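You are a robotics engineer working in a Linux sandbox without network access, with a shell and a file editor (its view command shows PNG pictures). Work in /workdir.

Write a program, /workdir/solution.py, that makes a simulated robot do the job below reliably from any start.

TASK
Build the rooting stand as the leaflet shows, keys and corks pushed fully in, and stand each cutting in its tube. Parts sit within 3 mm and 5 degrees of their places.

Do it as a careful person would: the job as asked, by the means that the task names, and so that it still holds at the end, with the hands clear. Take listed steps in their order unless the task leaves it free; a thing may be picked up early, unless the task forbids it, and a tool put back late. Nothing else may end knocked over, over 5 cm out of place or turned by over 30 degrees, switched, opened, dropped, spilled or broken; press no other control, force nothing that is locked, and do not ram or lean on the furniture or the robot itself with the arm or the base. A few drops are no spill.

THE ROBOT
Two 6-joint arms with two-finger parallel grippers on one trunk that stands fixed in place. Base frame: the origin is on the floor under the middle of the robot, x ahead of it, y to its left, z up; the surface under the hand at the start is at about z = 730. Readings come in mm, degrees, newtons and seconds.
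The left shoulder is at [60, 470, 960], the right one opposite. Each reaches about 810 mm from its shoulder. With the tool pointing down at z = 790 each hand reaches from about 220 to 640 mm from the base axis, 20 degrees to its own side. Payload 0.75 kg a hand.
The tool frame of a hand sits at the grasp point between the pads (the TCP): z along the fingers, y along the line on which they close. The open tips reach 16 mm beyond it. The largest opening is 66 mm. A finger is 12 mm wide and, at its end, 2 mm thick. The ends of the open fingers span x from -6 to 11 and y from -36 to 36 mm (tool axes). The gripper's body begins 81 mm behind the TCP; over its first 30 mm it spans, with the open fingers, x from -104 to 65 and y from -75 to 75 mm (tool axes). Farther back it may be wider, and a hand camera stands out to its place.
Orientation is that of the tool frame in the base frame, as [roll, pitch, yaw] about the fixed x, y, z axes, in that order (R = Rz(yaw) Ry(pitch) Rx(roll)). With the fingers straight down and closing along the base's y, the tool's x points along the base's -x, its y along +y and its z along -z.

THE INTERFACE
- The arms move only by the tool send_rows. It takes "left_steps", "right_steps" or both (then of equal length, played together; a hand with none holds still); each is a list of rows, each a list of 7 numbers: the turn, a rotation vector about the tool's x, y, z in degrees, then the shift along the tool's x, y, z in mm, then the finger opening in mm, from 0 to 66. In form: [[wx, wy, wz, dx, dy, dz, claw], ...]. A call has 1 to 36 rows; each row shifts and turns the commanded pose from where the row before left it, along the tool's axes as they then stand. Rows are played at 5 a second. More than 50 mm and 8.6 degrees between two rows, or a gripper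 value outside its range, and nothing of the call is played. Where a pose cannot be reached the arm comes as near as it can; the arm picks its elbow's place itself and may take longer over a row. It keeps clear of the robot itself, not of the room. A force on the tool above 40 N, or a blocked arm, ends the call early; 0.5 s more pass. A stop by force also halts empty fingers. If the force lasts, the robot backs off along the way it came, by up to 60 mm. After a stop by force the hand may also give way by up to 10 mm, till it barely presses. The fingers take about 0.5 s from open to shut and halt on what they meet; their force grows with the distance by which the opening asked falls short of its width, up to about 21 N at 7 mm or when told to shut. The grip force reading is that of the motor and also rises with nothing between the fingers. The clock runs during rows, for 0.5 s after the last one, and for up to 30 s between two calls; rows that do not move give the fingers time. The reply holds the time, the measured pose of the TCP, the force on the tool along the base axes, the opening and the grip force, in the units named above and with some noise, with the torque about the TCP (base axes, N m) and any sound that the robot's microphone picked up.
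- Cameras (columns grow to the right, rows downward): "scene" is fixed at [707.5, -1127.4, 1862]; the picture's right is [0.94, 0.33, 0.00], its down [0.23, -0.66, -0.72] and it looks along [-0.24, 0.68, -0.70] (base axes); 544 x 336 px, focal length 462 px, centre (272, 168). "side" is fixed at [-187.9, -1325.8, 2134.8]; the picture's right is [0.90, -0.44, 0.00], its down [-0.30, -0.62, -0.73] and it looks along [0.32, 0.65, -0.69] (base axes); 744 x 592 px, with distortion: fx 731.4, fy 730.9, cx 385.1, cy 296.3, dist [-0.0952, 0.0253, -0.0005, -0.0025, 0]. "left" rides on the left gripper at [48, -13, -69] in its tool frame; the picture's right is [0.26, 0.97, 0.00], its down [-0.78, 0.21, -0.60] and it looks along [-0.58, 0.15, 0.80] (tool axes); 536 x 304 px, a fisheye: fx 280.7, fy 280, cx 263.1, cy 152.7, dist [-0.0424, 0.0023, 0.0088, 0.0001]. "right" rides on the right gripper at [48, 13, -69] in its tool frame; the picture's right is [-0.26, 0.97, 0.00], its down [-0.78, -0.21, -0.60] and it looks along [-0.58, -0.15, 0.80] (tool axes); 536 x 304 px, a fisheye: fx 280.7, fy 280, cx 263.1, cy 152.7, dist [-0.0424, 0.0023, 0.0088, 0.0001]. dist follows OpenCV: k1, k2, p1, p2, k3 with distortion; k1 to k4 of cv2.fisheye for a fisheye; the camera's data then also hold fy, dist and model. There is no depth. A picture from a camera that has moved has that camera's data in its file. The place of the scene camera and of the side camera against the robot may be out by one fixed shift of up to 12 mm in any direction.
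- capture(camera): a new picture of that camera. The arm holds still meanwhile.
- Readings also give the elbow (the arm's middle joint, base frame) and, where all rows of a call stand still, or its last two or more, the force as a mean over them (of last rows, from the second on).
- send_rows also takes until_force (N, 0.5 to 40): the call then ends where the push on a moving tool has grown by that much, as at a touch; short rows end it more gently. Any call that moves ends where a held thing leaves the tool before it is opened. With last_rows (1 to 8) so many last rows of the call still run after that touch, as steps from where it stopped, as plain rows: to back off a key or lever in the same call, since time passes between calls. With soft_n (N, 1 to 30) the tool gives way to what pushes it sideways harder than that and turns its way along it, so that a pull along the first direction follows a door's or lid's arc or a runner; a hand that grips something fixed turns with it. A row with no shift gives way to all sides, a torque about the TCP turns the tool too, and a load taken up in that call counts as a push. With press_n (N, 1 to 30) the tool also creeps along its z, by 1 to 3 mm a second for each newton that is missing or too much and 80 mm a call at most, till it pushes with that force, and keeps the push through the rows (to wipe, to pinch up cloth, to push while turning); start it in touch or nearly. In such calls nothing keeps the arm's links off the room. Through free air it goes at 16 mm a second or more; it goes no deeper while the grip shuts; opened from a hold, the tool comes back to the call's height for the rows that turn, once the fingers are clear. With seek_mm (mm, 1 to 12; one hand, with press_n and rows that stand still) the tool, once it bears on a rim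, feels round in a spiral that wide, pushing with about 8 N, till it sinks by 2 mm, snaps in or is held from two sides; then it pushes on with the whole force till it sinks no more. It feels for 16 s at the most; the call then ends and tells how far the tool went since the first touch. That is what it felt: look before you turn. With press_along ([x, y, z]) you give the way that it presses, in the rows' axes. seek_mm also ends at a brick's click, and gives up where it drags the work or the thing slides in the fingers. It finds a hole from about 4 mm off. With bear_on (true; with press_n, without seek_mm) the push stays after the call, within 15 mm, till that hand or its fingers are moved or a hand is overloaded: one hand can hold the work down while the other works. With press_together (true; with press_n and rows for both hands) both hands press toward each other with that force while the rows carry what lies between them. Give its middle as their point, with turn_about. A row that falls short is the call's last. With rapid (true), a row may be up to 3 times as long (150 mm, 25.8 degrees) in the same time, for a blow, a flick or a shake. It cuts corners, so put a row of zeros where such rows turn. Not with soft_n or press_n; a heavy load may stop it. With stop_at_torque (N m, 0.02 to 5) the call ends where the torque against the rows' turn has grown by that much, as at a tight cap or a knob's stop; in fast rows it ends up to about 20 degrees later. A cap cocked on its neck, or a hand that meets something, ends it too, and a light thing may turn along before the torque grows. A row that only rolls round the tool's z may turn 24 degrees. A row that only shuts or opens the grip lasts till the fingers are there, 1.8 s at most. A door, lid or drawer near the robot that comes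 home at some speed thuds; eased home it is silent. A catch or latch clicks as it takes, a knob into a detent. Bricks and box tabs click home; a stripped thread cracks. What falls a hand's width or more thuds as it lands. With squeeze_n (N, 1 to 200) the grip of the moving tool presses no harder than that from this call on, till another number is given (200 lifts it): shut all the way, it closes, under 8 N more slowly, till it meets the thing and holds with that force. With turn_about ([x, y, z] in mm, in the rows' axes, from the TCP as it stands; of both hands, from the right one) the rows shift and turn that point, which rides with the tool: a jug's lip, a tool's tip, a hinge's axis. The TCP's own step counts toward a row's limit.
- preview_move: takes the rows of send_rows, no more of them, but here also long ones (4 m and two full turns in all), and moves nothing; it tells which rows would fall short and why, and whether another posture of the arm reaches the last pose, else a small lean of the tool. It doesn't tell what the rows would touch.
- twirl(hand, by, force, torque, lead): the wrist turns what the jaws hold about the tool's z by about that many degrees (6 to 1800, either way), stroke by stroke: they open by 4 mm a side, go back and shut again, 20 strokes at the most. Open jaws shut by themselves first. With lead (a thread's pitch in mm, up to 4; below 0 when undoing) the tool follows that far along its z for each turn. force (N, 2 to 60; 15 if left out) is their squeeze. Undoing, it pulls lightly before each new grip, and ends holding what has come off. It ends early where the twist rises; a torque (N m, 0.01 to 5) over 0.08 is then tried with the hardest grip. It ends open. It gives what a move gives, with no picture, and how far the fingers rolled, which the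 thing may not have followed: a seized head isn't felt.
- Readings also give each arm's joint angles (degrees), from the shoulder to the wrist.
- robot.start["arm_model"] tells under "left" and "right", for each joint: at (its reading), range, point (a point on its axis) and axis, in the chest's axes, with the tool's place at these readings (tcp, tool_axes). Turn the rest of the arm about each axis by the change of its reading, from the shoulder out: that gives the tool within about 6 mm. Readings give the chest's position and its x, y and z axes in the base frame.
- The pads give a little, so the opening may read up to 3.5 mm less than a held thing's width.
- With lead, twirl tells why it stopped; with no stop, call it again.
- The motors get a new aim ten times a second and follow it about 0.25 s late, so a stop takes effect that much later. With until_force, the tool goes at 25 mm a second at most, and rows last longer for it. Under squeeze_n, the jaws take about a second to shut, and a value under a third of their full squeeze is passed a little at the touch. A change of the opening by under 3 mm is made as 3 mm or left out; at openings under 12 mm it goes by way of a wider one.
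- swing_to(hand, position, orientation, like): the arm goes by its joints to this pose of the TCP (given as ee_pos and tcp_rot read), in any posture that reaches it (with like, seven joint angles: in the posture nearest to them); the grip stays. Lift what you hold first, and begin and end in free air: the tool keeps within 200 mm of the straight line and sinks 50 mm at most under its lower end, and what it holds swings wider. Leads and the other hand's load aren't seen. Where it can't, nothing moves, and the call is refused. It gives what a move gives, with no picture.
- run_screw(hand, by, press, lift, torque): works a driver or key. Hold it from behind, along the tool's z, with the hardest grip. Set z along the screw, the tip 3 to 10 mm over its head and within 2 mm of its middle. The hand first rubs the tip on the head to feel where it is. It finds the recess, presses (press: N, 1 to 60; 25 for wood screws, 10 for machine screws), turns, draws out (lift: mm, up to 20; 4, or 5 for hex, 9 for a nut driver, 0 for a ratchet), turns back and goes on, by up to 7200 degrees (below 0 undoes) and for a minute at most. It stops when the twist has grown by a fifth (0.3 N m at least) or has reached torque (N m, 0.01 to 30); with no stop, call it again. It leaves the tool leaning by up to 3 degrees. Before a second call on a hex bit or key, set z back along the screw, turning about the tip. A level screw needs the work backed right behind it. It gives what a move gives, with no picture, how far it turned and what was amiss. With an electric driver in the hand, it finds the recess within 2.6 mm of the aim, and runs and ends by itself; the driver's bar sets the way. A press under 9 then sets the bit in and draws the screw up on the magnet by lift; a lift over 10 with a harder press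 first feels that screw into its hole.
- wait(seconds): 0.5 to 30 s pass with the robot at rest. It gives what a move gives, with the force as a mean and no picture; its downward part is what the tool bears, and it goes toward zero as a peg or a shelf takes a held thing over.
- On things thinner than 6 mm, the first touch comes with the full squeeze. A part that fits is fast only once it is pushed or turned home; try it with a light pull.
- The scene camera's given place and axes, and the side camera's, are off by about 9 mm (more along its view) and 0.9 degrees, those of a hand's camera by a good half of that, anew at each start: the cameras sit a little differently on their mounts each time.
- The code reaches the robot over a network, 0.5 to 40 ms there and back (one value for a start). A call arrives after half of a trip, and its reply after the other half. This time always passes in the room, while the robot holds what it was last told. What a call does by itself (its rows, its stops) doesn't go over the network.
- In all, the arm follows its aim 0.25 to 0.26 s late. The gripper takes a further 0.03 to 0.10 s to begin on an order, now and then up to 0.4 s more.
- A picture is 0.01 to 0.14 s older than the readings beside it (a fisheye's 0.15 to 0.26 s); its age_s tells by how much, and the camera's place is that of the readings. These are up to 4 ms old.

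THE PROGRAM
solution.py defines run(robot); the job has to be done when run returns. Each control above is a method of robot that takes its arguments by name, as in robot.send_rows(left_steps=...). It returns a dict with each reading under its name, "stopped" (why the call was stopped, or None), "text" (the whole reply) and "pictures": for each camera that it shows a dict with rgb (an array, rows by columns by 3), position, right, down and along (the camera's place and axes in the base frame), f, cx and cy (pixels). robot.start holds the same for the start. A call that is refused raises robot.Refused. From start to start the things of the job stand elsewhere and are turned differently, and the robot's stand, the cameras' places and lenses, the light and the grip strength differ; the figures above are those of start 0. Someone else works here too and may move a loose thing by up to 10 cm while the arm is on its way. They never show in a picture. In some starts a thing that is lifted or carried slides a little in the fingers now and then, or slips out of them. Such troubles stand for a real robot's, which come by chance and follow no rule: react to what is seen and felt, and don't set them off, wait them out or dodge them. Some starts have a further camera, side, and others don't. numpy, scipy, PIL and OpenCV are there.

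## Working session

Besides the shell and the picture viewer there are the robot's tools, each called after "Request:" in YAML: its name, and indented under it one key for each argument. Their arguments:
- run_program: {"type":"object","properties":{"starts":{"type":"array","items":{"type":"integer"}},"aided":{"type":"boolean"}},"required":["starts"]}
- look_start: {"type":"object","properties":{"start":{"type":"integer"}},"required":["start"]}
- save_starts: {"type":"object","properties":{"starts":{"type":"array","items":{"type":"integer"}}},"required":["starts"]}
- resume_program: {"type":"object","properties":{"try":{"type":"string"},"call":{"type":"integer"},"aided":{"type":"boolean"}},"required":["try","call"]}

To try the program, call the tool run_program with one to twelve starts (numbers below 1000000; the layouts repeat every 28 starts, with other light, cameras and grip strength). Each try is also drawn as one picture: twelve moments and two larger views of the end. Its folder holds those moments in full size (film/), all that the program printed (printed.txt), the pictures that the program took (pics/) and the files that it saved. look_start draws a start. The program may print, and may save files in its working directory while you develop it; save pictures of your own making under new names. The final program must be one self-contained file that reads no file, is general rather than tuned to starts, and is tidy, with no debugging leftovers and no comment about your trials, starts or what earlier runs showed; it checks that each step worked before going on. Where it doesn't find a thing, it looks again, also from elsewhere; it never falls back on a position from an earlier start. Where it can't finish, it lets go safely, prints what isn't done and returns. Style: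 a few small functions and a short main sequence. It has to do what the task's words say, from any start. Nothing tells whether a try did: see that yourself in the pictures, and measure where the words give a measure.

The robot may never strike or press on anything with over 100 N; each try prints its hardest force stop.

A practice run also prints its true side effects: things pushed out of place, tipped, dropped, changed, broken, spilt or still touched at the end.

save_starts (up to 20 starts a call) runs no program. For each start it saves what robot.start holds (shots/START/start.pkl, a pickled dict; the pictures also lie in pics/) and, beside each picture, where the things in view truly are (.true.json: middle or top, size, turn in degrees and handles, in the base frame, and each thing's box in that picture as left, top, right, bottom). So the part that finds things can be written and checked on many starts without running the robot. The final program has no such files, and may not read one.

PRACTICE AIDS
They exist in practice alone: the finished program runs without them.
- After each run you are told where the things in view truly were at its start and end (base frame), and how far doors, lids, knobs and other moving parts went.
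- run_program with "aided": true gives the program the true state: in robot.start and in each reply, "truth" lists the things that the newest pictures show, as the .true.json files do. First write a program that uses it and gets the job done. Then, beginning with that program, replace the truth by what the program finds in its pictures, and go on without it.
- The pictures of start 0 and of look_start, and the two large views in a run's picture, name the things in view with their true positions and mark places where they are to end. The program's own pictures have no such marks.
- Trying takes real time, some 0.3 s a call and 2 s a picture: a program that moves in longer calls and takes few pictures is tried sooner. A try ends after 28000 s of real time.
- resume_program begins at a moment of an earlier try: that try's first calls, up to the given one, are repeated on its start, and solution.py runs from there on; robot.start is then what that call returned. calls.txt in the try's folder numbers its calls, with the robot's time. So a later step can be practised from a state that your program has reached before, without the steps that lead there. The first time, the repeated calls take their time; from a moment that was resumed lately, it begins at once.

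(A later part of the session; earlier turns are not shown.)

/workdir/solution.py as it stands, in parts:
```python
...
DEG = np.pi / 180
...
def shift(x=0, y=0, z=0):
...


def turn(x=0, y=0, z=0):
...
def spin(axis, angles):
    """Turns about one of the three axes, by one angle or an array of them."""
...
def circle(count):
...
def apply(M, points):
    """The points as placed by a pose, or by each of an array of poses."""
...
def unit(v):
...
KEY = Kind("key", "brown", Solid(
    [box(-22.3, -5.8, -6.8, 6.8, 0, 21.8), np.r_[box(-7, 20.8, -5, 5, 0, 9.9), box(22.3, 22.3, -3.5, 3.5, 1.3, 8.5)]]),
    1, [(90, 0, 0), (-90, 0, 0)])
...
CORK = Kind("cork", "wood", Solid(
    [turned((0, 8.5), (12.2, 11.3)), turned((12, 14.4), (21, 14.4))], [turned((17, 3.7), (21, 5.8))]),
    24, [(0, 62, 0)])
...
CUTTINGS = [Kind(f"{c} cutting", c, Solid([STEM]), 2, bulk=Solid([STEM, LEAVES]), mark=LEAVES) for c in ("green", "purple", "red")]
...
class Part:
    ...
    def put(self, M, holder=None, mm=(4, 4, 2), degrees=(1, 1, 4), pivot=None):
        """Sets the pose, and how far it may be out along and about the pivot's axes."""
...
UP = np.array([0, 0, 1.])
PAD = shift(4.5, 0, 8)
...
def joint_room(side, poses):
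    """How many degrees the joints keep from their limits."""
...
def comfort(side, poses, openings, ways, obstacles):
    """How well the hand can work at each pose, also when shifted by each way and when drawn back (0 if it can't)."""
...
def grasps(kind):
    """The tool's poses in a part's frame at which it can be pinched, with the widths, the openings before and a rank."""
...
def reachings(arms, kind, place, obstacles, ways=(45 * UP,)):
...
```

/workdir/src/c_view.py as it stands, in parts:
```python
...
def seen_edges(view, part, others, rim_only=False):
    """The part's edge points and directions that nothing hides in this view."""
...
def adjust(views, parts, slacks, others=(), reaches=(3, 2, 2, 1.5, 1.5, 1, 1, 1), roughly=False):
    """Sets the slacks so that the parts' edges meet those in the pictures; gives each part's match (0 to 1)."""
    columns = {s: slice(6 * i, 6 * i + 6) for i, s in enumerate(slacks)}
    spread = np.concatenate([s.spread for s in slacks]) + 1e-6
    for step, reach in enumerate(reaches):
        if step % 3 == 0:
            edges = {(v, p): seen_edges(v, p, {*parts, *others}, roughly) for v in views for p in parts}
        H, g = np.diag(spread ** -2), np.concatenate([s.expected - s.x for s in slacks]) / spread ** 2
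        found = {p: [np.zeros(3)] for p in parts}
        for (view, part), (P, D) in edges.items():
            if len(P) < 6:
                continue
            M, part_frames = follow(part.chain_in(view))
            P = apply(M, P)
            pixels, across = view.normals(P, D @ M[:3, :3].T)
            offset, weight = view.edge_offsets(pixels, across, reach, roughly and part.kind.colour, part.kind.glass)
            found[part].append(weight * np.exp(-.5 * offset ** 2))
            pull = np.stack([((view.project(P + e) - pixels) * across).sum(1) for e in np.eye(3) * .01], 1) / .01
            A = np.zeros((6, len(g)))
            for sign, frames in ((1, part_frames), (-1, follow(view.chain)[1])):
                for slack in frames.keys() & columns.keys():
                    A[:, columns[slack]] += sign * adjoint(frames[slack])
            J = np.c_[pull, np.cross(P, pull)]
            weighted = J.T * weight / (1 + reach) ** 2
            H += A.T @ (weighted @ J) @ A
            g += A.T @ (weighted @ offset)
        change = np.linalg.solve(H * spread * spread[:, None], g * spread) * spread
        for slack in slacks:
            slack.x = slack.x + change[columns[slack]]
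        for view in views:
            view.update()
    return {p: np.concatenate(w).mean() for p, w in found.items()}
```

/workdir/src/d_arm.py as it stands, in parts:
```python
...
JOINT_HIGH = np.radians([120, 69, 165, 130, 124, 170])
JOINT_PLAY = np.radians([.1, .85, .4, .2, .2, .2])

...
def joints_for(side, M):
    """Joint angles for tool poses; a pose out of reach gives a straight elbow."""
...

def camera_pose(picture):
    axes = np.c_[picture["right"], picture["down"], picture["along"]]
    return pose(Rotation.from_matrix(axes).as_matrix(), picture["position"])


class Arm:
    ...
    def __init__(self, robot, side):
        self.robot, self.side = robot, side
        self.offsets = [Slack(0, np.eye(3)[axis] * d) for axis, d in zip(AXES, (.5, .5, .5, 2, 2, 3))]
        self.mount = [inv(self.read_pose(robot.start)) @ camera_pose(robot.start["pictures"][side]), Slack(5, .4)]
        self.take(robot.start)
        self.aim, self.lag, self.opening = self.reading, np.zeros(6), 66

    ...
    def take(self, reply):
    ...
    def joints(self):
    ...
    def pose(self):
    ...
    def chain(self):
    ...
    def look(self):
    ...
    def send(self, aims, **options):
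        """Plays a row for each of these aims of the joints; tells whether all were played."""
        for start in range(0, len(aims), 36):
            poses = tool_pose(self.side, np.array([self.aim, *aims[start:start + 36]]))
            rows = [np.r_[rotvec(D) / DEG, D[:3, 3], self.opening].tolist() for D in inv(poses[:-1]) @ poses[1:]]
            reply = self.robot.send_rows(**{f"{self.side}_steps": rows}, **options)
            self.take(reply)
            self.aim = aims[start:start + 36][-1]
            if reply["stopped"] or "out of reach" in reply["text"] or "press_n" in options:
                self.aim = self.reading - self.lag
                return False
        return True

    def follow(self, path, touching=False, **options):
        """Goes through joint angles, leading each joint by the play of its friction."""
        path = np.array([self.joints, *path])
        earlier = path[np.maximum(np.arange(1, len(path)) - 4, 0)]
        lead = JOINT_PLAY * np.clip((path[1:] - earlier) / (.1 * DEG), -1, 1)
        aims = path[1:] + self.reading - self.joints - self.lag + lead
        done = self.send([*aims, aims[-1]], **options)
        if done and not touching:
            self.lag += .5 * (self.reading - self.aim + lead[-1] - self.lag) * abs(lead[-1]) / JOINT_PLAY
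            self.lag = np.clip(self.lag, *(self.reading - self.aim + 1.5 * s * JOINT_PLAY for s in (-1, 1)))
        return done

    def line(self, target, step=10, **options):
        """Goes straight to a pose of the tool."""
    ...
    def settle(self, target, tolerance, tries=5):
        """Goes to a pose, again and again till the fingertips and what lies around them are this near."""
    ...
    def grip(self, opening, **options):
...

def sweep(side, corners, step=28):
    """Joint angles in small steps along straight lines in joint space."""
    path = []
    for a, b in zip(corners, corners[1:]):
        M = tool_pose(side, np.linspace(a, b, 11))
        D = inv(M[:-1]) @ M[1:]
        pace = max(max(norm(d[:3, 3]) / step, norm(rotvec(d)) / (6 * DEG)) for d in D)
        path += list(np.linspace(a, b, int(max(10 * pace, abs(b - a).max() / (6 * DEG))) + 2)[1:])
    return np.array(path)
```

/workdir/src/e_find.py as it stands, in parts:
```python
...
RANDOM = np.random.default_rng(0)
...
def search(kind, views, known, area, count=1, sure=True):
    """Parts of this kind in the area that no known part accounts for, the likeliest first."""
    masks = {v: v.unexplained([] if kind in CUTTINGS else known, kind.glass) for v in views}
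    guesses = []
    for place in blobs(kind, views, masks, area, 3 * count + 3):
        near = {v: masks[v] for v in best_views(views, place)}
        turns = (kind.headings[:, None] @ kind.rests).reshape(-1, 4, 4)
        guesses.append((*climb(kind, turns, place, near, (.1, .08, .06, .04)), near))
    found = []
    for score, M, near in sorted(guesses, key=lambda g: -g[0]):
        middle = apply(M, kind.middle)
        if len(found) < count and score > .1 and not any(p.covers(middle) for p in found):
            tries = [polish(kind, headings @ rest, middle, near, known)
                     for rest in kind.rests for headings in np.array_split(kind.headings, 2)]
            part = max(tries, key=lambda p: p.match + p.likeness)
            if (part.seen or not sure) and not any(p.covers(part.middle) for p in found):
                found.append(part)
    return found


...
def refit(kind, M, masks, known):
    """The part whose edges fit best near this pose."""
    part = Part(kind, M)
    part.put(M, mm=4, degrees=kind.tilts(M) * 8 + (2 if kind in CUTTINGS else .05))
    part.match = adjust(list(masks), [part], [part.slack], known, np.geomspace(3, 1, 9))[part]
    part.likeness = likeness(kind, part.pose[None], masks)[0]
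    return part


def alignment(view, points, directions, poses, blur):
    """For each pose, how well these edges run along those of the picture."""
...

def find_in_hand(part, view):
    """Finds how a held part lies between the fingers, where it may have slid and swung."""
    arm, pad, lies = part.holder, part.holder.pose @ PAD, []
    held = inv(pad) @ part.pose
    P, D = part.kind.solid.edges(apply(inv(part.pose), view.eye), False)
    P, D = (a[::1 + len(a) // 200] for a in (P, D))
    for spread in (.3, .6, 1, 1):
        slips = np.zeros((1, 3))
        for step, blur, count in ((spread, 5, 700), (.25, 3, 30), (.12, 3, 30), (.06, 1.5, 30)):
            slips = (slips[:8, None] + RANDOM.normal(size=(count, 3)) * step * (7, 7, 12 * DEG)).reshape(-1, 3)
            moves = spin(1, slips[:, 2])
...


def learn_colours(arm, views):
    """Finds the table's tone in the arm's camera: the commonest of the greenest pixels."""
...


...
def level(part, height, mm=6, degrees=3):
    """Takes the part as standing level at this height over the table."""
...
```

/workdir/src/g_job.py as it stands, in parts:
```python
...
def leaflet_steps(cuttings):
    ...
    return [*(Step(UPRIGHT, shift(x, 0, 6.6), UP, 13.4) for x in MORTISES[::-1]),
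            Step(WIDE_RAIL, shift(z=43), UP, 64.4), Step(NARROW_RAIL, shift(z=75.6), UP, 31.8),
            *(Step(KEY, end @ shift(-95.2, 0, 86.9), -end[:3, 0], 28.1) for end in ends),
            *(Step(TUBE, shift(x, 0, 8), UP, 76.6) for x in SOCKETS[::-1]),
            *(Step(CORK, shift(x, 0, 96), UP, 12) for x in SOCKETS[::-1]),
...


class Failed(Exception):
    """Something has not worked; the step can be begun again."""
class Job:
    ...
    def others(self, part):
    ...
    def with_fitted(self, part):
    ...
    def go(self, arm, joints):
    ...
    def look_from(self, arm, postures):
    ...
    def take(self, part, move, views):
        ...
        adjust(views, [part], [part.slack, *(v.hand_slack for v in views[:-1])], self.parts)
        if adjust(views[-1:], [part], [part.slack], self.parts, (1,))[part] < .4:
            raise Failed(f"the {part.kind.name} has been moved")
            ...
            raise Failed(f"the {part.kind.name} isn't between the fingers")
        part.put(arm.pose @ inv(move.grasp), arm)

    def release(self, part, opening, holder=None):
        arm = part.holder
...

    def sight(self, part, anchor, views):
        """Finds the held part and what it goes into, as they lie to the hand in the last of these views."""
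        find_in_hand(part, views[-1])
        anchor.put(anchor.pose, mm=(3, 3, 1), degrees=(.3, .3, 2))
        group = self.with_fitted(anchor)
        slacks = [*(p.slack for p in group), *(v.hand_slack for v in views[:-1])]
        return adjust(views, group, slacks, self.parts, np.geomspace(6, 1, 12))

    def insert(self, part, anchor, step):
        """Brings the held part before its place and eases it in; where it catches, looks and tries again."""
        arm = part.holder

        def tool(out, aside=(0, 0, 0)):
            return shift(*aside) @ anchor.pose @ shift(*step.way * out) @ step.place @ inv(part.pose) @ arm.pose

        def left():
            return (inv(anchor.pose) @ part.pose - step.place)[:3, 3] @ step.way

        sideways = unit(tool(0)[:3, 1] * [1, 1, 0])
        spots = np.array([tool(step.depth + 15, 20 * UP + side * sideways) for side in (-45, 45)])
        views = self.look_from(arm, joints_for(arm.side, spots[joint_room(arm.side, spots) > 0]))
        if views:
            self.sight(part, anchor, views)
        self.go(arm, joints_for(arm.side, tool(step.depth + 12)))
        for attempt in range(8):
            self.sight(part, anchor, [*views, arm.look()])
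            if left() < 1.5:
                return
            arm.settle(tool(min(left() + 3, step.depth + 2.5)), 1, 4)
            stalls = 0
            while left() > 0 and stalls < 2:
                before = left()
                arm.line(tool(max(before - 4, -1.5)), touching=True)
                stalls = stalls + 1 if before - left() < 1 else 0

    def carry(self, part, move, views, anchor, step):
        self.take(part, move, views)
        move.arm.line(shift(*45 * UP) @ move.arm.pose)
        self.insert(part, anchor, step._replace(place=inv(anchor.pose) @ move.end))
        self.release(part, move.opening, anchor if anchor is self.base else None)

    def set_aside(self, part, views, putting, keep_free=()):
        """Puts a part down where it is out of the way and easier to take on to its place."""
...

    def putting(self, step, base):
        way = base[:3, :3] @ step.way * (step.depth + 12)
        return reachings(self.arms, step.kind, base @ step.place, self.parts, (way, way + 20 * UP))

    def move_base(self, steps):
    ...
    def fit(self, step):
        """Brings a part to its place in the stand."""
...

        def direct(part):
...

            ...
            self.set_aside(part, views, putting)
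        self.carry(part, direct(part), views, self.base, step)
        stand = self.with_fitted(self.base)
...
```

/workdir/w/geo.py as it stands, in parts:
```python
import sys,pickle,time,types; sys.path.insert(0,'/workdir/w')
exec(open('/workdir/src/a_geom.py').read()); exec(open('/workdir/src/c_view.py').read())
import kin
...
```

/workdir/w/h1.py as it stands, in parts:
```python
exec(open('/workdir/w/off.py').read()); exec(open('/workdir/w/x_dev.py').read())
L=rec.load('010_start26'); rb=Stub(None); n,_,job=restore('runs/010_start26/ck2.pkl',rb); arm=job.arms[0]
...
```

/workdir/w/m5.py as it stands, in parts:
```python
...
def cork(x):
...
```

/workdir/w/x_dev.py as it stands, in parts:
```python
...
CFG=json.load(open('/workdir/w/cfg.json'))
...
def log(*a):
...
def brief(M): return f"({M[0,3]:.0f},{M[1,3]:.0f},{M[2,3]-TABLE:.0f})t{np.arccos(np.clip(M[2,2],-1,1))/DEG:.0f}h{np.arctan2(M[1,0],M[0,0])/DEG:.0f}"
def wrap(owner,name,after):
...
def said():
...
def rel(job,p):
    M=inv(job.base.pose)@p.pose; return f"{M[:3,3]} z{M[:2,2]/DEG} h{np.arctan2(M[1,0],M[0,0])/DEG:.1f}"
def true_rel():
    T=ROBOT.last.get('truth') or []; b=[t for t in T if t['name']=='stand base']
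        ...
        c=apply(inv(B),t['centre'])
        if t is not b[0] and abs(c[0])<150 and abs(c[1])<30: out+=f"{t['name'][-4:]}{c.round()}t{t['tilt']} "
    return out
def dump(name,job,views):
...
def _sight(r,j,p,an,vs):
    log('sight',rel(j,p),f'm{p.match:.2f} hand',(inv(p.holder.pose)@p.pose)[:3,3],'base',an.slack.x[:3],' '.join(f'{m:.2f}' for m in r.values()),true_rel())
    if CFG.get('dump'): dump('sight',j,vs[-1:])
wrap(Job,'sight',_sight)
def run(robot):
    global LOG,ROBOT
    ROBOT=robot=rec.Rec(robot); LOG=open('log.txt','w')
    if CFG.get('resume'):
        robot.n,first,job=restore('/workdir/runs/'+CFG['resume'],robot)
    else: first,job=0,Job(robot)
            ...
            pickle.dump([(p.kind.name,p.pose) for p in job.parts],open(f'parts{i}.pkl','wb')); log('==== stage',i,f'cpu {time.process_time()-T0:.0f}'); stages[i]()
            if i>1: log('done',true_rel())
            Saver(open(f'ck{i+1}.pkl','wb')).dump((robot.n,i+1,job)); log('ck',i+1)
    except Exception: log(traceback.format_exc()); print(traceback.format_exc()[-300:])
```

```bash
cd /workdir
python3 - <<'E'
s=open('src/c_view.py').read()
s=s.replace("gives each part's match (0 to 1).","gives how well they do (0 to 1).")
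s=s.replace("found = {p: [np.zeros(3)] for p in parts}","found = [np.zeros(3)]").replace("found[part].append(","found.append(").replace("return {p: np.concatenate(w).mean() for p, w in found.items()}","return np.concatenate(found).mean()")
open('src/c_view.py','w').write(s)

s=open('src/d_arm.py').read()
s=s.replace("JOINT_PLAY = np.radians([.1, .85, .4, .2, .2, .2])","JOINT_PLAY = np.radians([.16, .9, .48, .15, .22, .17])")
s=s.replace('''def camera_pose(''','''def sag(joints):
    """How far the arm's weight draws each joint from its aim."""
    upper, fore, hand = np.sin([joints[..., 1] + .2, joints[..., 1:3].sum(-1), joints[..., [1, 2, 4]].sum(-1)])
    return np.stack([0 * hand, .85 * upper + .55 * fore + .15 * hand, .25 * fore + .07 * hand, 0 * hand, .4 * hand, 0 * hand], -1) * DEG


def camera_pose(''')
s=s.replace("self.aim, self.lag, self.opening = self.reading, np.zeros(6), 66","self.aim, self.lag, self.opening = self.reading - sag(self.reading), np.zeros(6), 66")
s=s.replace("self.aim = self.reading - self.lag\n","self.aim = self.reading - sag(self.reading) - self.lag\n")
s=s.replace("aims = path[1:] + self.reading - self.joints - self.lag + lead","aims = path[1:] + self.reading - self.joints - sag(path[1:]) - self.lag + lead")
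s=s.replace('''            self.lag += .5 * (self.reading - self.aim + lead[-1] - self.lag) * abs(lead[-1]) / JOINT_PLAY
            self.lag = np.clip(self.lag, *(self.reading - self.aim + 1.5 * s * JOINT_PLAY for s in (-1, 1)))
''','''            behind = self.reading - sag(self.reading) - self.aim
            self.lag += .4 * (behind + lead[-1] - self.lag) * abs(lead[-1]) / JOINT_PLAY
            self.lag = np.clip(self.lag, behind - 2 * JOINT_PLAY, behind + 2 * JOINT_PLAY)
''')
s=s.replace("earlier = path[np.maximum(np.arange(1, len(path)) - 4, 0)]","earlier = path[np.maximum(np.arange(1, len(path)) - 2, 0)]")
s=s.replace("np.clip((path[1:] - earlier) / (.1 * DEG), -1, 1)","np.clip((path[1:] - earlier) / (.12 * DEG), -1, 1)")
s=s.replace("def sweep(side, corners, step=28):","def sweep(side, corners, step=34):").replace("/ (6 * DEG)) for d in D)","/ (6.8 * DEG)) for d in D)").replace("abs(b - a).max() / (6 * DEG))","abs(b - a).max() / (7 * DEG))")
open('src/d_arm.py','w').write(s)

s=open('src/e_find.py').read()
s=s.replace("known, np.geomspace(3, 1, 9))[part]","known, np.geomspace(3, 1, 9))")
a=s.index("def find_in_hand("); b=s.index("def learn_colours(")
s=s[:a]+'''def slips(group, view, frame, spread, others):
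    """Some moves in the plane of the frame's x and y after which these parts' edges lie well in the picture."""
    edges = [(inv(frame) @ part.pose, *seen_edges(view, part, others)) for part in group]
    P = np.concatenate([apply(M, P) for M, P, _ in edges])
    D = np.concatenate([D @ M[:3, :3].T for M, _, D in edges])
    P, D = P[::1 + len(P) // 200], D[::1 + len(P) // 200]
    for share in (.3, .6, 1, 1) if len(P) > 10 else ():
        best = np.zeros((1, 3))
        for step, blur, count in ((share, 5, 700), (.25, 3, 30), (.12, 3, 30), (.06, 1.5, 30)):
            best = (best[:8, None] + RANDOM.normal(size=(count, 3)) * step * spread).reshape(-1, 3)
            moves = spin(2, best[:, 2])
            moves[:, :2, 3] = best[:, :2]
            order = np.argsort(-alignment(view, P, D, frame @ moves, blur))
            best = best[order]
        yield frame @ moves[order[0]] @ inv(frame)


def track(group, views, others, frame, spread, mm, degrees, enough):
    """Fits the group's first part anew, with what it carries. Unless it matches well enough, it may have slipped."""
    part, before, fits = group[0], group[0].pose, []
    slacks = [*(p.slack for p in group[1:]), *(v.hand_slack for v in views[:-1])]
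    for move in itertools.chain([np.eye(4)], slips(group, views[-1], frame, spread, others)):
        part.put(move @ before, part.holder, mm, degrees, move @ frame)
        match = adjust(views, group, [part.slack, *slacks], others, np.geomspace(4, 1, 9))
        fits.append((match + .02 * (not fits), part.pose))
        part.put(before, part.holder)
        if match > enough:
            break
    part.match, M = max(fits, key=lambda fit: fit[0])
    part.put(M, part.holder)


'''+s[b:]
open('src/e_find.py','w').write(s)

s=open('src/g_job.py').read()
s=s.replace("shift(z=43), UP, 64.4","shift(z=42.8), UP, 64.6").replace("shift(z=75.6), UP, 31.8","shift(z=75.8), UP, 31.6").replace("shift(-95.2, 0, 86.9)","shift(-95.2, 0, 87.1)").replace("shift(x, 0, 8), UP, 76.6","shift(x, 0, 8), UP, 77.8")
s=s.replace("self.parts, (1,))[part] < .4","self.parts, (1,)) < .4")
a=s.index("    def sight("); b=s.index("    def set_aside(")
s=s[:a]+'''    def sight(self, part, anchor, views):
        """Finds the held part and what it goes into, as they lie to the hand in the last of these views."""
        arm = part.holder
        if arm.width < part.width - 3:
            part.put(part.pose)
            raise Failed(f"the {part.kind.name} has slipped out of the fingers")
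        track([part], views[-1:], [part], arm.pose @ PAD @ turn(x=np.pi / 2), (7, 7, 12 * DEG), (2, 2, .5), (1.5, 1.5, 4), .7)
        track(self.with_fitted(level(anchor, 0)), views, self.parts, anchor.pose, (8, 8, 3 * DEG), (2.5, 2.5, 1), (.3, .3, 1.5), .62)

    def insert(self, part, anchor, step):
        """Brings the held part before its place and eases it in; where it catches, looks and tries again."""
        arm, key = part.holder, part.kind is KEY and anchor is self.base

        def tool(out, aside=(0, 0, 0)):
            return anchor.pose @ shift(*step.way * out + aside) @ step.place @ inv(part.pose) @ arm.pose

        def left():
            return (inv(anchor.pose) @ part.pose - step.place)[:3, 3] @ step.way

        def ease(until):
            wiggles = 0
            while left() > until and wiggles < 2:
                before = left()
                arm.line(tool(max(before - 4, until - 1.5)), touching=True)
                if before - left() < 1 and left() > until + 2:
                    across = np.cross(step.way, (0, 1, 0))
                    ring = [tool(left() - 2, np.cos(a) * across * 1.2 + (0, 2.2 * np.sin(a), 0)) for a in np.arange(1, 11) * np.pi / 4]
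                    arm.follow(joints_for(arm.side, np.array([*ring, tool(left() - 2)])), touching=True)
                    wiggles = wiggles + 1 if before - left() < 2 else 0
                elif before - left() < 1:
                    break

        sideways = unit(tool(0)[:3, 1] @ anchor.pose[:3, :3] * [1, 1, 0])
        spots = np.array([tool(step.depth + 15, 20 * UP + side * sideways) for side in (-45, 45)])
        views = self.look_from(arm, joints_for(arm.side, spots[joint_room(arm.side, spots) > 0]))
        if views:
            self.sight(part, anchor, views)
        self.go(arm, joints_for(arm.side, tool(step.depth + 12, 4 * UP * key)))
        self.sight(part, anchor, [*views, arm.look()])
        for _ in range(8):
            if key and left() > step.depth + 6:
                arm.line(tool(step.depth + 5, 3 * UP))
            arm.settle(tool(min(left() + 3, step.depth + 3)), 1, 4)
            ease(step.depth - 9 if key else 0)
            self.sight(part, anchor, [arm.look()])
            if left() < (step.depth - 5 if key else 4):
                return ease(10 if key else left())
        raise Failed(f"the {part.kind.name} won't go in")

    def carry(self, part, move, views, anchor, step):
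        self.take(part, move, views)
        move.arm.line(shift(*45 * UP) @ move.arm.pose)
        self.insert(part, anchor, step._replace(place=inv(anchor.pose) @ move.end))
        self.release(part, move.opening, anchor if anchor is self.base else None)

    def work_at(self, poses, opening, ways):
        """Takes the arm that finds it easiest to a little before the easiest of these poses; gives both."""
        ease = np.array([comfort(arm.side, poses, np.full(len(poses), opening), ways, self.others(None)) for arm in self.arms])
        i, j = np.unravel_index(ease.argmax(), ease.shape)
        self.arms[i].grip(opening)
        self.go(self.arms[i], joints_for(self.arms[i].side, poses[j] @ shift(z=-25)))
        return self.arms[i], poses[j]

    def squeeze_key(self, key, step, arm):
        """Pinches the key's head and the upright together."""
        out = (inv(self.base.pose) @ key.pose - step.place)[:3, 3] @ step.way
        pinch = step.place @ shift(-8 - out / 2, 0, 9.5) @ turn(y=-14 * DEG) @ turn(z=np.pi / 2) @ turn(y=np.pi)
        poses = self.base.pose @ pinch @ spin(1, np.array([0, -.3, .3]))[:, None] @ circle(2) @ shift(-4.5, 0, -13)
        arm, target = self.work_at(poses.reshape(-1, 4, 4), min(out + 42, 66), [])
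        arm.settle(target @ shift(z=-8), 2)
        arm.settle(target, 1.2, 3)
        for _ in range(2):
            arm.grip(0)
            arm.grip(arm.width + 12)
        arm.line(arm.pose @ shift(z=-35))
        key.put(self.base.pose @ step.place, self.base, 2, 1)
        return arm

    def press_cork(self, cork, step, arm):
        """Presses the cork down with the fingertips on its rim."""
        leans = spin(1, np.pi + np.radians([0, -12, 12, -24, 24]))
        poses = cork.pose @ shift(z=23) @ circle(24)[:, None] @ leans @ shift(-4.5, 0, -13)
        arm, target = self.work_at(poses.reshape(-1, 4, 4), 17, [])
        arm.settle(shift(z=2) @ target, 1.2)
        arm.line(shift(z=-4) @ target, touching=True)
        arm.send([arm.aim] * 10, press_n=25, press_along=(-UP @ arm.pose[:3, :3]).tolist())
        arm.line(shift(z=10) @ target)
        arm.line(arm.pose @ shift(z=-25))
        cork.put(self.base.pose @ step.place, self.base, 2, 1)
        return arm

    def check(self, part, step, arm):
        """Looks whether the part sits in its place."""
        views = [arm.look()]
        track(self.with_fitted(level(self.base, 0)), views, self.parts, self.base.pose, (8, 8, 3 * DEG), (2.5, 2.5, 1), (.3, .3, 1.5), .62)
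        part.put(part.pose, self.base, 3, 3)
        part.match = adjust(views, [part], [part.slack], self.parts)
        part.put(part.pose, self.base, .5, .5)

'''+s[b:]
s=s.replace("        part.put(arm.pose @ inv(move.grasp), arm)\n","        part.put(arm.pose @ inv(move.grasp), arm)\n        part.width = arm.width\n")
s=s.replace('''        return reachings(self.arms, step.kind, base @ step.place, self.parts, (way, way + 20 * UP))
''','''        putting = reachings(self.arms, step.kind, base @ step.place, self.parts, (way, way + 20 * UP))
        if step.kind is KEY:
            for values, _ in putting.values():
                values *= grasps(KEY)[0][:, 0, 0] < -.5
        return putting
''')
a=s.index("        self.carry(part, direct(part), views, self.base, step)")
s=s[:a]+'''        move = direct(part)
        self.carry(part, move, views, self.base, step)
        self.check(part, step, move.arm)
        if kind in (KEY, CORK):
            self.check(part, step, (self.squeeze_key if kind is KEY else self.press_cork)(part, step, move.arm))
'''
open('src/g_job.py','w').write(s)
s=open('w/x_dev.py').read()
s=s.replace("'base',an.slack.x[:3],' '.join(f'{m:.2f}' for m in r.values()),true_rel())","'base',brief(an.pose),f'{an.match:.2f}',true_rel(p))")
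s=s.replace("wrap(Job,'sight',_sight)","""wrap(Job,'sight',_sight)
def _check(r,j,p,*a):
    log('checked',rel(j,p),f'm{p.match:.2f} base {j.base.match:.2f}',true_rel(p))
    if CFG.get('dump'): dump('check',j,[LAST[0]])
LAST=[None]; wrap(Arm,'look',lambda r,a: LAST.__setitem__(0,r)); wrap(Job,'check',_check)
wrap(Arm,'send',lambda r,a,aims,**k: ('press_n' in k or 'sound' in ROBOT.last['text'].lower()) and log('  pushed' if k else '  heard',brief(a.pose),a.force,said()))""")
s=s.replace("def true_rel():","def true_rel(p=None):").replace("if t is not b[0] and abs","if t is not b[0] and (p is None or t['name'].split()[-1] in(p.kind.name.split()[-1],'collar'*(p.kind is CORK)) and norm(np.array(t['centre'])-p.middle)<30+60*(p.kind in CUTTINGS)) and abs")
s=s.replace("            if i>1: log('done',true_rel())\n","")
open('w/x_dev.py','w').write(s)
E
echo '{"dump":1}' > w/cfg.json; python3 w/build.py w/x_dev.py; python3 -c "exec(open('solution.py').read())"
```

```text
(no output)
```

```bash
cd /workdir; ls; wc -l src/*.py w/x_dev.py; cat w/cfg.json
```

```text
pics
runs
shots
solution.py
src
start0
w
  181 src/a_geom.py
  128 src/b_parts.py
  168 src/c_view.py
  134 src/d_arm.py
  209 src/e_find.py
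  174 src/f_plan.py
  267 src/g_job.py
   75 w/x_dev.py
 1336 total
{"dump":1}
```

```bash
cd /workdir; cat src/a_geom.py src/b_parts.py
```

```text
"""Builds the rooting stand: finds the parts with the hand cameras and fits them one by one.

Lengths are in mm and angles in radians; a pose is a 4x4 matrix in the robot's base frame.
"""
import itertools
from collections import namedtuple

import cv2
import numpy as np
from numpy.linalg import inv, norm
from scipy.spatial import ConvexHull
from scipy.spatial.transform import Rotation

DEG = np.pi / 180
TABLE = 730.0


# ---------------------------------------------------------------- poses

def pose(turn=(0, 0, 0), place=(0, 0, 0)):
    """Pose from a rotation (vector or matrix) and a place."""
    M = np.eye(4)
    M[:3, :3] = turn if np.ndim(turn) == 2 else cv2.Rodrigues(np.array(turn, float))[0]
    M[:3, 3] = place
    return M


def shift(x=0, y=0, z=0):
    return pose(place=(x, y, z))


def turn(x=0, y=0, z=0):
    return pose((x, y, z))


def spin(axis, angles):
    """Turns about one of the three axes, by one angle or an array of them."""
    M = np.tile(np.eye(4), (*np.shape(angles), 1, 1))
    i, j = (axis + 1) % 3, (axis + 2) % 3
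    M[..., i, i] = M[..., j, j] = np.cos(angles)
    M[..., j, i], M[..., i, j] = np.sin(angles), -np.sin(angles)
    return M


def circle(count):
    return spin(2, np.arange(count) * 2 * np.pi / count)


def apply(M, points):
    """The points as placed by a pose, or by each of an array of poses."""
    points = np.asarray(points)
    return points @ M[..., :3, :3].swapaxes(-1, -2) + (M[..., None, :3, 3] if M.ndim > 2 else M[:3, 3])


def rotvec(M):
    return Rotation.from_matrix(M[:3, :3]).as_rotvec()


def unit(v):
    return v / (norm(v, axis=-1, keepdims=True) + 1e-9)


def adjoint(M):
    """Takes a small (shift, turn) in the frame M to one about the base origin."""
    R = M[:3, :3]
    A = np.zeros((6, 6))
    A[:3, :3] = A[3:, 3:] = R
    A[:3, 3:] = np.cross(M[:3, 3], R.T).T
    return A


class Slack:
    """An uncertain small shift and turn in a chain of poses, with its spread in mm and degrees."""

    def __init__(self, mm=0, degrees=0):
        self.x = np.zeros(6)
        self.keep(mm, degrees)

    def keep(self, mm, degrees):
        """Takes the present value as the expected one, with a new spread."""
        self.expected = self.x
        self.spread = np.r_[np.ones(3) * mm, np.ones(3) * degrees * DEG]

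    @property
    def pose(self):
        return pose(self.x[3:], self.x[:3])


def follow(chain):
    """The pose at the end of a chain of poses and slacks, and the frame of each slack."""
    M, frames = np.eye(4), {}
    for link in chain:
        if isinstance(link, Slack):
            M = frames[link] = M @ link.pose
        else:
            M = M @ link
    return M, frames


# ---------------------------------------------------------------- shapes

def box(x0, x1, y0, y1, z0, z1):
    return np.array(list(itertools.product((x0, x1), (y0, y1), (z0, z1))), float)


def squared(*levels):
    """Corners of a piece given by (z, half length, half width) at some heights."""
    return np.concatenate([box(-a, a, -b, b, z, z)[::2] for z, a, b in levels])


def turned(*levels):
    """Corners of a round piece given by (z, radius) at some heights."""
    a = np.arange(32) * np.pi / 16
    return np.concatenate([np.c_[r * np.cos(a), r * np.sin(a), z + 0 * a] for z, r in levels])


def hull_edges(hull, step):
    """Rows of (point, direction, the normals of both faces) along the edges of a convex piece."""
    rows = []
    for i, k in np.ndindex(hull.neighbors.shape):
        j = hull.neighbors[i, k]
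        n1, n2 = hull.equations[i, :3], hull.equations[j, :3]
        if i < j and n1 @ n2 < .9995:
            a, b = hull.points[np.delete(hull.simplices[i], k)]
            n = max(1, round(norm(b - a) / step))
            along = a + (np.arange(n)[:, None] + .5) / n * (b - a)
            rows.append(np.c_[along, np.tile(np.r_[unit(np.cross(n1, n2)), n1, n2], (n, 1))])
    return np.concatenate(rows)


class Solid:
    """Convex pieces less convex holes, with points along the edges that a camera may see."""

    def __init__(self, pieces, holes=(), step=2.5):
        hulls = [ConvexHull(p) for p in (*pieces, *holes)]
        planes = [np.unique(h.equations.round(5), axis=0) for h in hulls]
        self.pieces, self.holes = planes[:len(pieces)], planes[len(pieces):]
        self.corners = np.concatenate(pieces)
        self.low, self.high = self.corners.min(0), self.corners.max(0)
        edges = [hull_edges(h, step) for h in hulls]
        self.piece_middle = np.concatenate([h.points.mean(0) + 0 * e[:, :3] for h, e in zip(hulls, edges)])
        self.frames = [e[::4, :3] for e in edges[:len(pieces)]]
        outer = np.concatenate([np.full(len(e), i < len(pieces)) for i, e in enumerate(edges)])
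        P, D, N1, N2 = np.split(np.concatenate(edges), 4, 1)
        around = np.arange(16) * np.pi / 8 + .1
        filled = sum(self.distance(P + .3 * (np.cos(a) * N1 + np.sin(a) * np.cross(D, N1))) < 0 for a in around)
        smooth = (N1 * N2).sum(1) > .93
        keep = np.where(smooth, outer & (abs(self.distance(P)) < .05), filled % 8 > 0)
        self.P, self.D, self.N1, self.N2, self.smooth = (a[keep] for a in (P, D, N1, N2, smooth))
        self.piece_middle = self.piece_middle[keep]
        self.jutting = (outer & (filled < 8) | smooth)[keep]

    def distance(self, points):
        """Signed distance of points from the surface (never too large)."""
        flat = points.reshape(-1, 3).T
        d = np.min([(p[:, :3] @ flat + p[:, 3:]).max(0) for p in self.pieces], 0)
        for p in self.holes:
            d = np.maximum(d, -(p[:, :3] @ flat + p[:, 3:]).max(0))
        return d.reshape(points.shape[:-1])

    def hides(self, points, eye):
        """Which points lie behind this solid, seen from the eye."""
        u = unit(eye - points) + 1e-9
        a, b = (self.low - points) / u, (self.high - points) / u
        near = np.maximum(np.minimum(a, b).max(1), .4)
        far = np.minimum(np.maximum(a, b).min(1), norm(eye - points, axis=1))
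        hit = far > near + .3
        if hit.any():
            t = near[hit, None] + (far - near)[hit, None] * np.linspace(.1, .99, 14) ** 1.6
            hit[hit] = self.distance(points[hit, None] + u[hit, None] * t[..., None]).min(1) < -.03
        return hit

    def facing(self, eyes):
        """How far each eye lies in front of the two faces at each edge point."""
        return [eyes @ N.T - (self.P * N).sum(1) for N in (self.N1, self.N2)]

    def edges(self, eye, rim_only):
        """Points and directions of the edges and rounded outlines that face the eye."""
        a, b = self.facing(eye)
        keep = np.where(self.smooth | rim_only, a * b < 0, ~self.jutting | (a > 0) | (b > 0))
        return self.P[keep], self.D[keep] * np.sign(b[keep, None])


# ---------------------------------------------------------------- parts

SOCKETS = (-52, 0, 52)
MORTISES = (-95, 95)
FINGER = [np.r_[box(-.5, 9.6, -.6, .2, 13, 13), box(-16, 18, 3.4, 20.5, -31.4, -31.4)],
          np.r_[box(-16, 18, 3.4, 20.5, -31.4, -31.4), box(-27, 29, 3.4, 27, -61, -51)]]


def finger_pieces(opening):
    """Corners of both fingertips, then of both fingers' roots, in the tool's frame."""
    return [(piece + [0, opening / 2, 0]) * [1, side, 1] for piece in FINGER for side in (1, -1)]


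def plate(width, height, slot, depth):
    sockets = [turned((max(height - 12, 0), 13.4), (height, 13.4)) + [x, 0, 0] for x in SOCKETS]
    slots = [box(x - 6.45, x + 6.45, -slot / 2, slot / 2, height - depth, height) for x in MORTISES]
    return Solid([box(-115, 115, -width / 2, width / 2, 0, height)], sockets + slots)


class Kind:
    """What like parts share. A part's origin is the middle of its foot, as it stands when fitted."""

    def __init__(self, name, colour, solid, symmetry=1, lies=(), bulk=None, mark=None, fixture=False):
        self.name, self.colour, self.solid, self.bulk = name, colour, solid, bulk or solid
        self.glass, self.symmetries = colour == "glass", circle(symmetry)
        corners = solid.corners if mark is None else mark
        self.middle, self.extent = (corners.min(0) + corners.max(0)) / 2, np.ptp(corners, axis=0)
        self.size = norm(self.extent)
        self.hull = bulk or Solid([corners], step=self.size / 30)
        self.rests = np.array([turn(*np.radians(r)) for r in ((0, 0, 0), *lies)])
        self.headings = spin(2, np.array([-.2, 0, .2])) if fixture else circle(24)
        self.perch = (0, 0) if fixture else (12, 12) if bulk else (0, 14)

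    def tilts(self, poses):
        """About which axes such a part may be turned: what stands on its foot stands level."""
        free = (poses[..., 2, 2] < .999) | (self is KEY)
        return np.stack([free, free, free | True], -1)


BASE = Kind("base", "wood", plate(76, 20, 26.7, 15), 2)
WIDE_RAIL = Kind("wide rail", "wood", plate(54, 10, 38.7, 10), 2)
NARROW_RAIL = Kind("narrow rail", "dark wood", plate(44, 10, 26.7, 10), 2)
UPRIGHT = Kind("upright", "wood", Solid(
    [squared((0, 4.5, 11.5), (2, 6, 13), (98.8, 6, 13), (100.8, 4.4, 11.4)), box(-6, 6, -26, 26, 14.4, 36.4),
     box(-6, 6, -19, 19, 30, 69)], [box(-6, 6, -5.55, 5.55, 80, 91.1)]), 2)
KEY = Kind("key", "brown", Solid(
    [box(-22.3, -5.8, -6.8, 6.8, 0, 21.8), np.r_[box(-7, 20.8, -5, 5, 0, 9.9), box(22.3, 22.3, -3.5, 3.5, 1.3, 8.5)]]),
    1, [(90, 0, 0), (-90, 0, 0)])
TUBE = Kind("tube", "glass", Solid([turned((0, 9), (5, 12.8), (100, 12.8))]), 24, [(0, 55, 0), (0, 85, 0)])
CORK = Kind("cork", "wood", Solid(
    [turned((0, 8.5), (12.2, 11.3)), turned((12, 14.4), (21, 14.4))], [turned((17, 3.7), (21, 5.8))]),
    24, [(0, 62, 0)])
STEM = turned((0, 2.8), (142, 2.8))
LEAVES = squared((126, 4, 1), (142, 24, 2), (172, 4, 2))
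CUTTINGS = [Kind(f"{c} cutting", c, Solid([STEM]), 2, bulk=Solid([STEM, LEAVES]), mark=LEAVES) for c in ("green", "purple", "red")]
MAT = box(-164, 164, -106, 106, 0, 8)
LEFT_MAT = Kind("mat with the holder", "mat", Solid(
    [box(-164, 164, -107.5, 107.5, 0, 8), box(6, 138, -95, -63, 7, 13)]
    + [box(x - 19.5, x + 19.5, -91.7, -66.3, 12, 27) for x in (28, 116)]), mark=MAT, fixture=True)
RIGHT_MAT = Kind("mat with the racks", "mat", Solid(
    [box(-164.5, 164.5, -104.5, 104.5, 0, 8), box(-119.4, 80.6, 47.4, 91.4, 7, 34), box(-139, 139, -84.5, -48.3, 7, 44.5)],
    [turned((12, 13.4), (34, 13.4)) + [x - 19.4, 69.4, 0] for x in (-68, 0, 68)]), mark=MAT, fixture=True)
TRAY = Kind("tray", "brown", Solid([box(-150, 150, -110, 110, 0, 38)]), fixture=True)
SHEET = pose((0, 30 * DEG, 0), (0, 0, 2))
LEAFLET = Kind("leaflet", "brown", Solid([np.r_[apply(SHEET, box(0, 1, -210, 210, 0, 297)), box(0, 150, -210, 210, 0, 0)]]),
               mark=apply(SHEET, box(0, 1, -190, -11, 17, 77)), fixture=True)
GAP = Kind("gap before the table", "", Solid([box(-140, 0, y, y + 100, -2, -1) for y in range(-500, 600, 100)], step=10))
CLUTTER = Kind("other things", "", Solid([box(x, x + 110, 140, 300, 0, 60) for x in range(-190, 250, 110)], step=10))

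# Where a part may be pinched: the point, the axis along which the fingers close, and the width there.
PINCHES = {
    BASE: [((x, 25.7, 17), 1, 24.6) for x in SOCKETS] + [((26, 0, 17), 0, 25.2)],
    UPRIGHT: [((0, 0, 58), 1, 38), ((0, 0, 58), 0, 12)],
    WIDE_RAIL: [((0, 0, 7), 1, 54)],
    NARROW_RAIL: [((0, 0, 7), 1, 44)],
    KEY: [((-14, 0, 14), 1, 13.6), ((-14, 0, 17), 0, 16.5)],
    TUBE: [((0, 0, z), 1, 25.6) for z in (89, 55, 15)],
    CORK: [((0, 0, 16.5), 1, 28.8)],
    **{kind: [((0, 0, 117), 0, 5.6), ((0, 0, 117), 1, 5.6)] for kind in CUTTINGS}}

# How a part may be put down on the way: its turns about x and y on the table, and holes in the racks.
SET_DOWN = {KEY: [(0, 0), (25, 0), (-25, 0), (90, 0), (-90, 0)], TUBE: [(0, 90)], CORK: [(0, 0), (0, 62)]}
RACK_HOLES = {TUBE: [(x - 19.4, 69.4, 12) for x in (-68, 0, 68)],
              **{kind: [(x, -66.4, 12) for x in (-98, 0, 98)] for kind in CUTTINGS}}


class Part:
    """A thing that lies loose, or that is carried by an arm or by another part."""

    def __init__(self, kind, M, holder=None):
        self.kind, self.match, self.likeness = kind, 0, 0
        self.put(M, holder)

    def put(self, M, holder=None, mm=(4, 4, 2), degrees=(1, 1, 4), pivot=None):
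        """Sets the pose, and how far it may be out along and about the pivot's axes."""
        pivot = shift(*apply(M, self.kind.middle)) if pivot is None else pivot
        self.holder, self.slack = holder, Slack(mm, degrees)
        self.links = [inv(holder.pose) @ pivot if holder else pivot, self.slack, inv(pivot) @ M]

    def chain_in(self, view):
        if self.holder is view.arm:
            return view.hand_chain + self.links
        return self.chain

    def pose_in(self, view):
        return follow(self.chain_in(view))[0]

    @property
    def chain(self):
        return (self.holder.chain if self.holder else []) + self.links

    @property
    def pose(self):
        return follow(self.chain)[0]

    @property
    def middle(self):
        return apply(self.pose, self.kind.middle)

    @property
    def seen(self):
        """Whether the pictures of the last fit bear this pose out."""
        return self.match > (.645 if self.kind.glass else .57) and self.likeness > .15

    def covers(self, point):
        return self.kind.hull.distance(apply(inv(self.pose), point)) < 6
```

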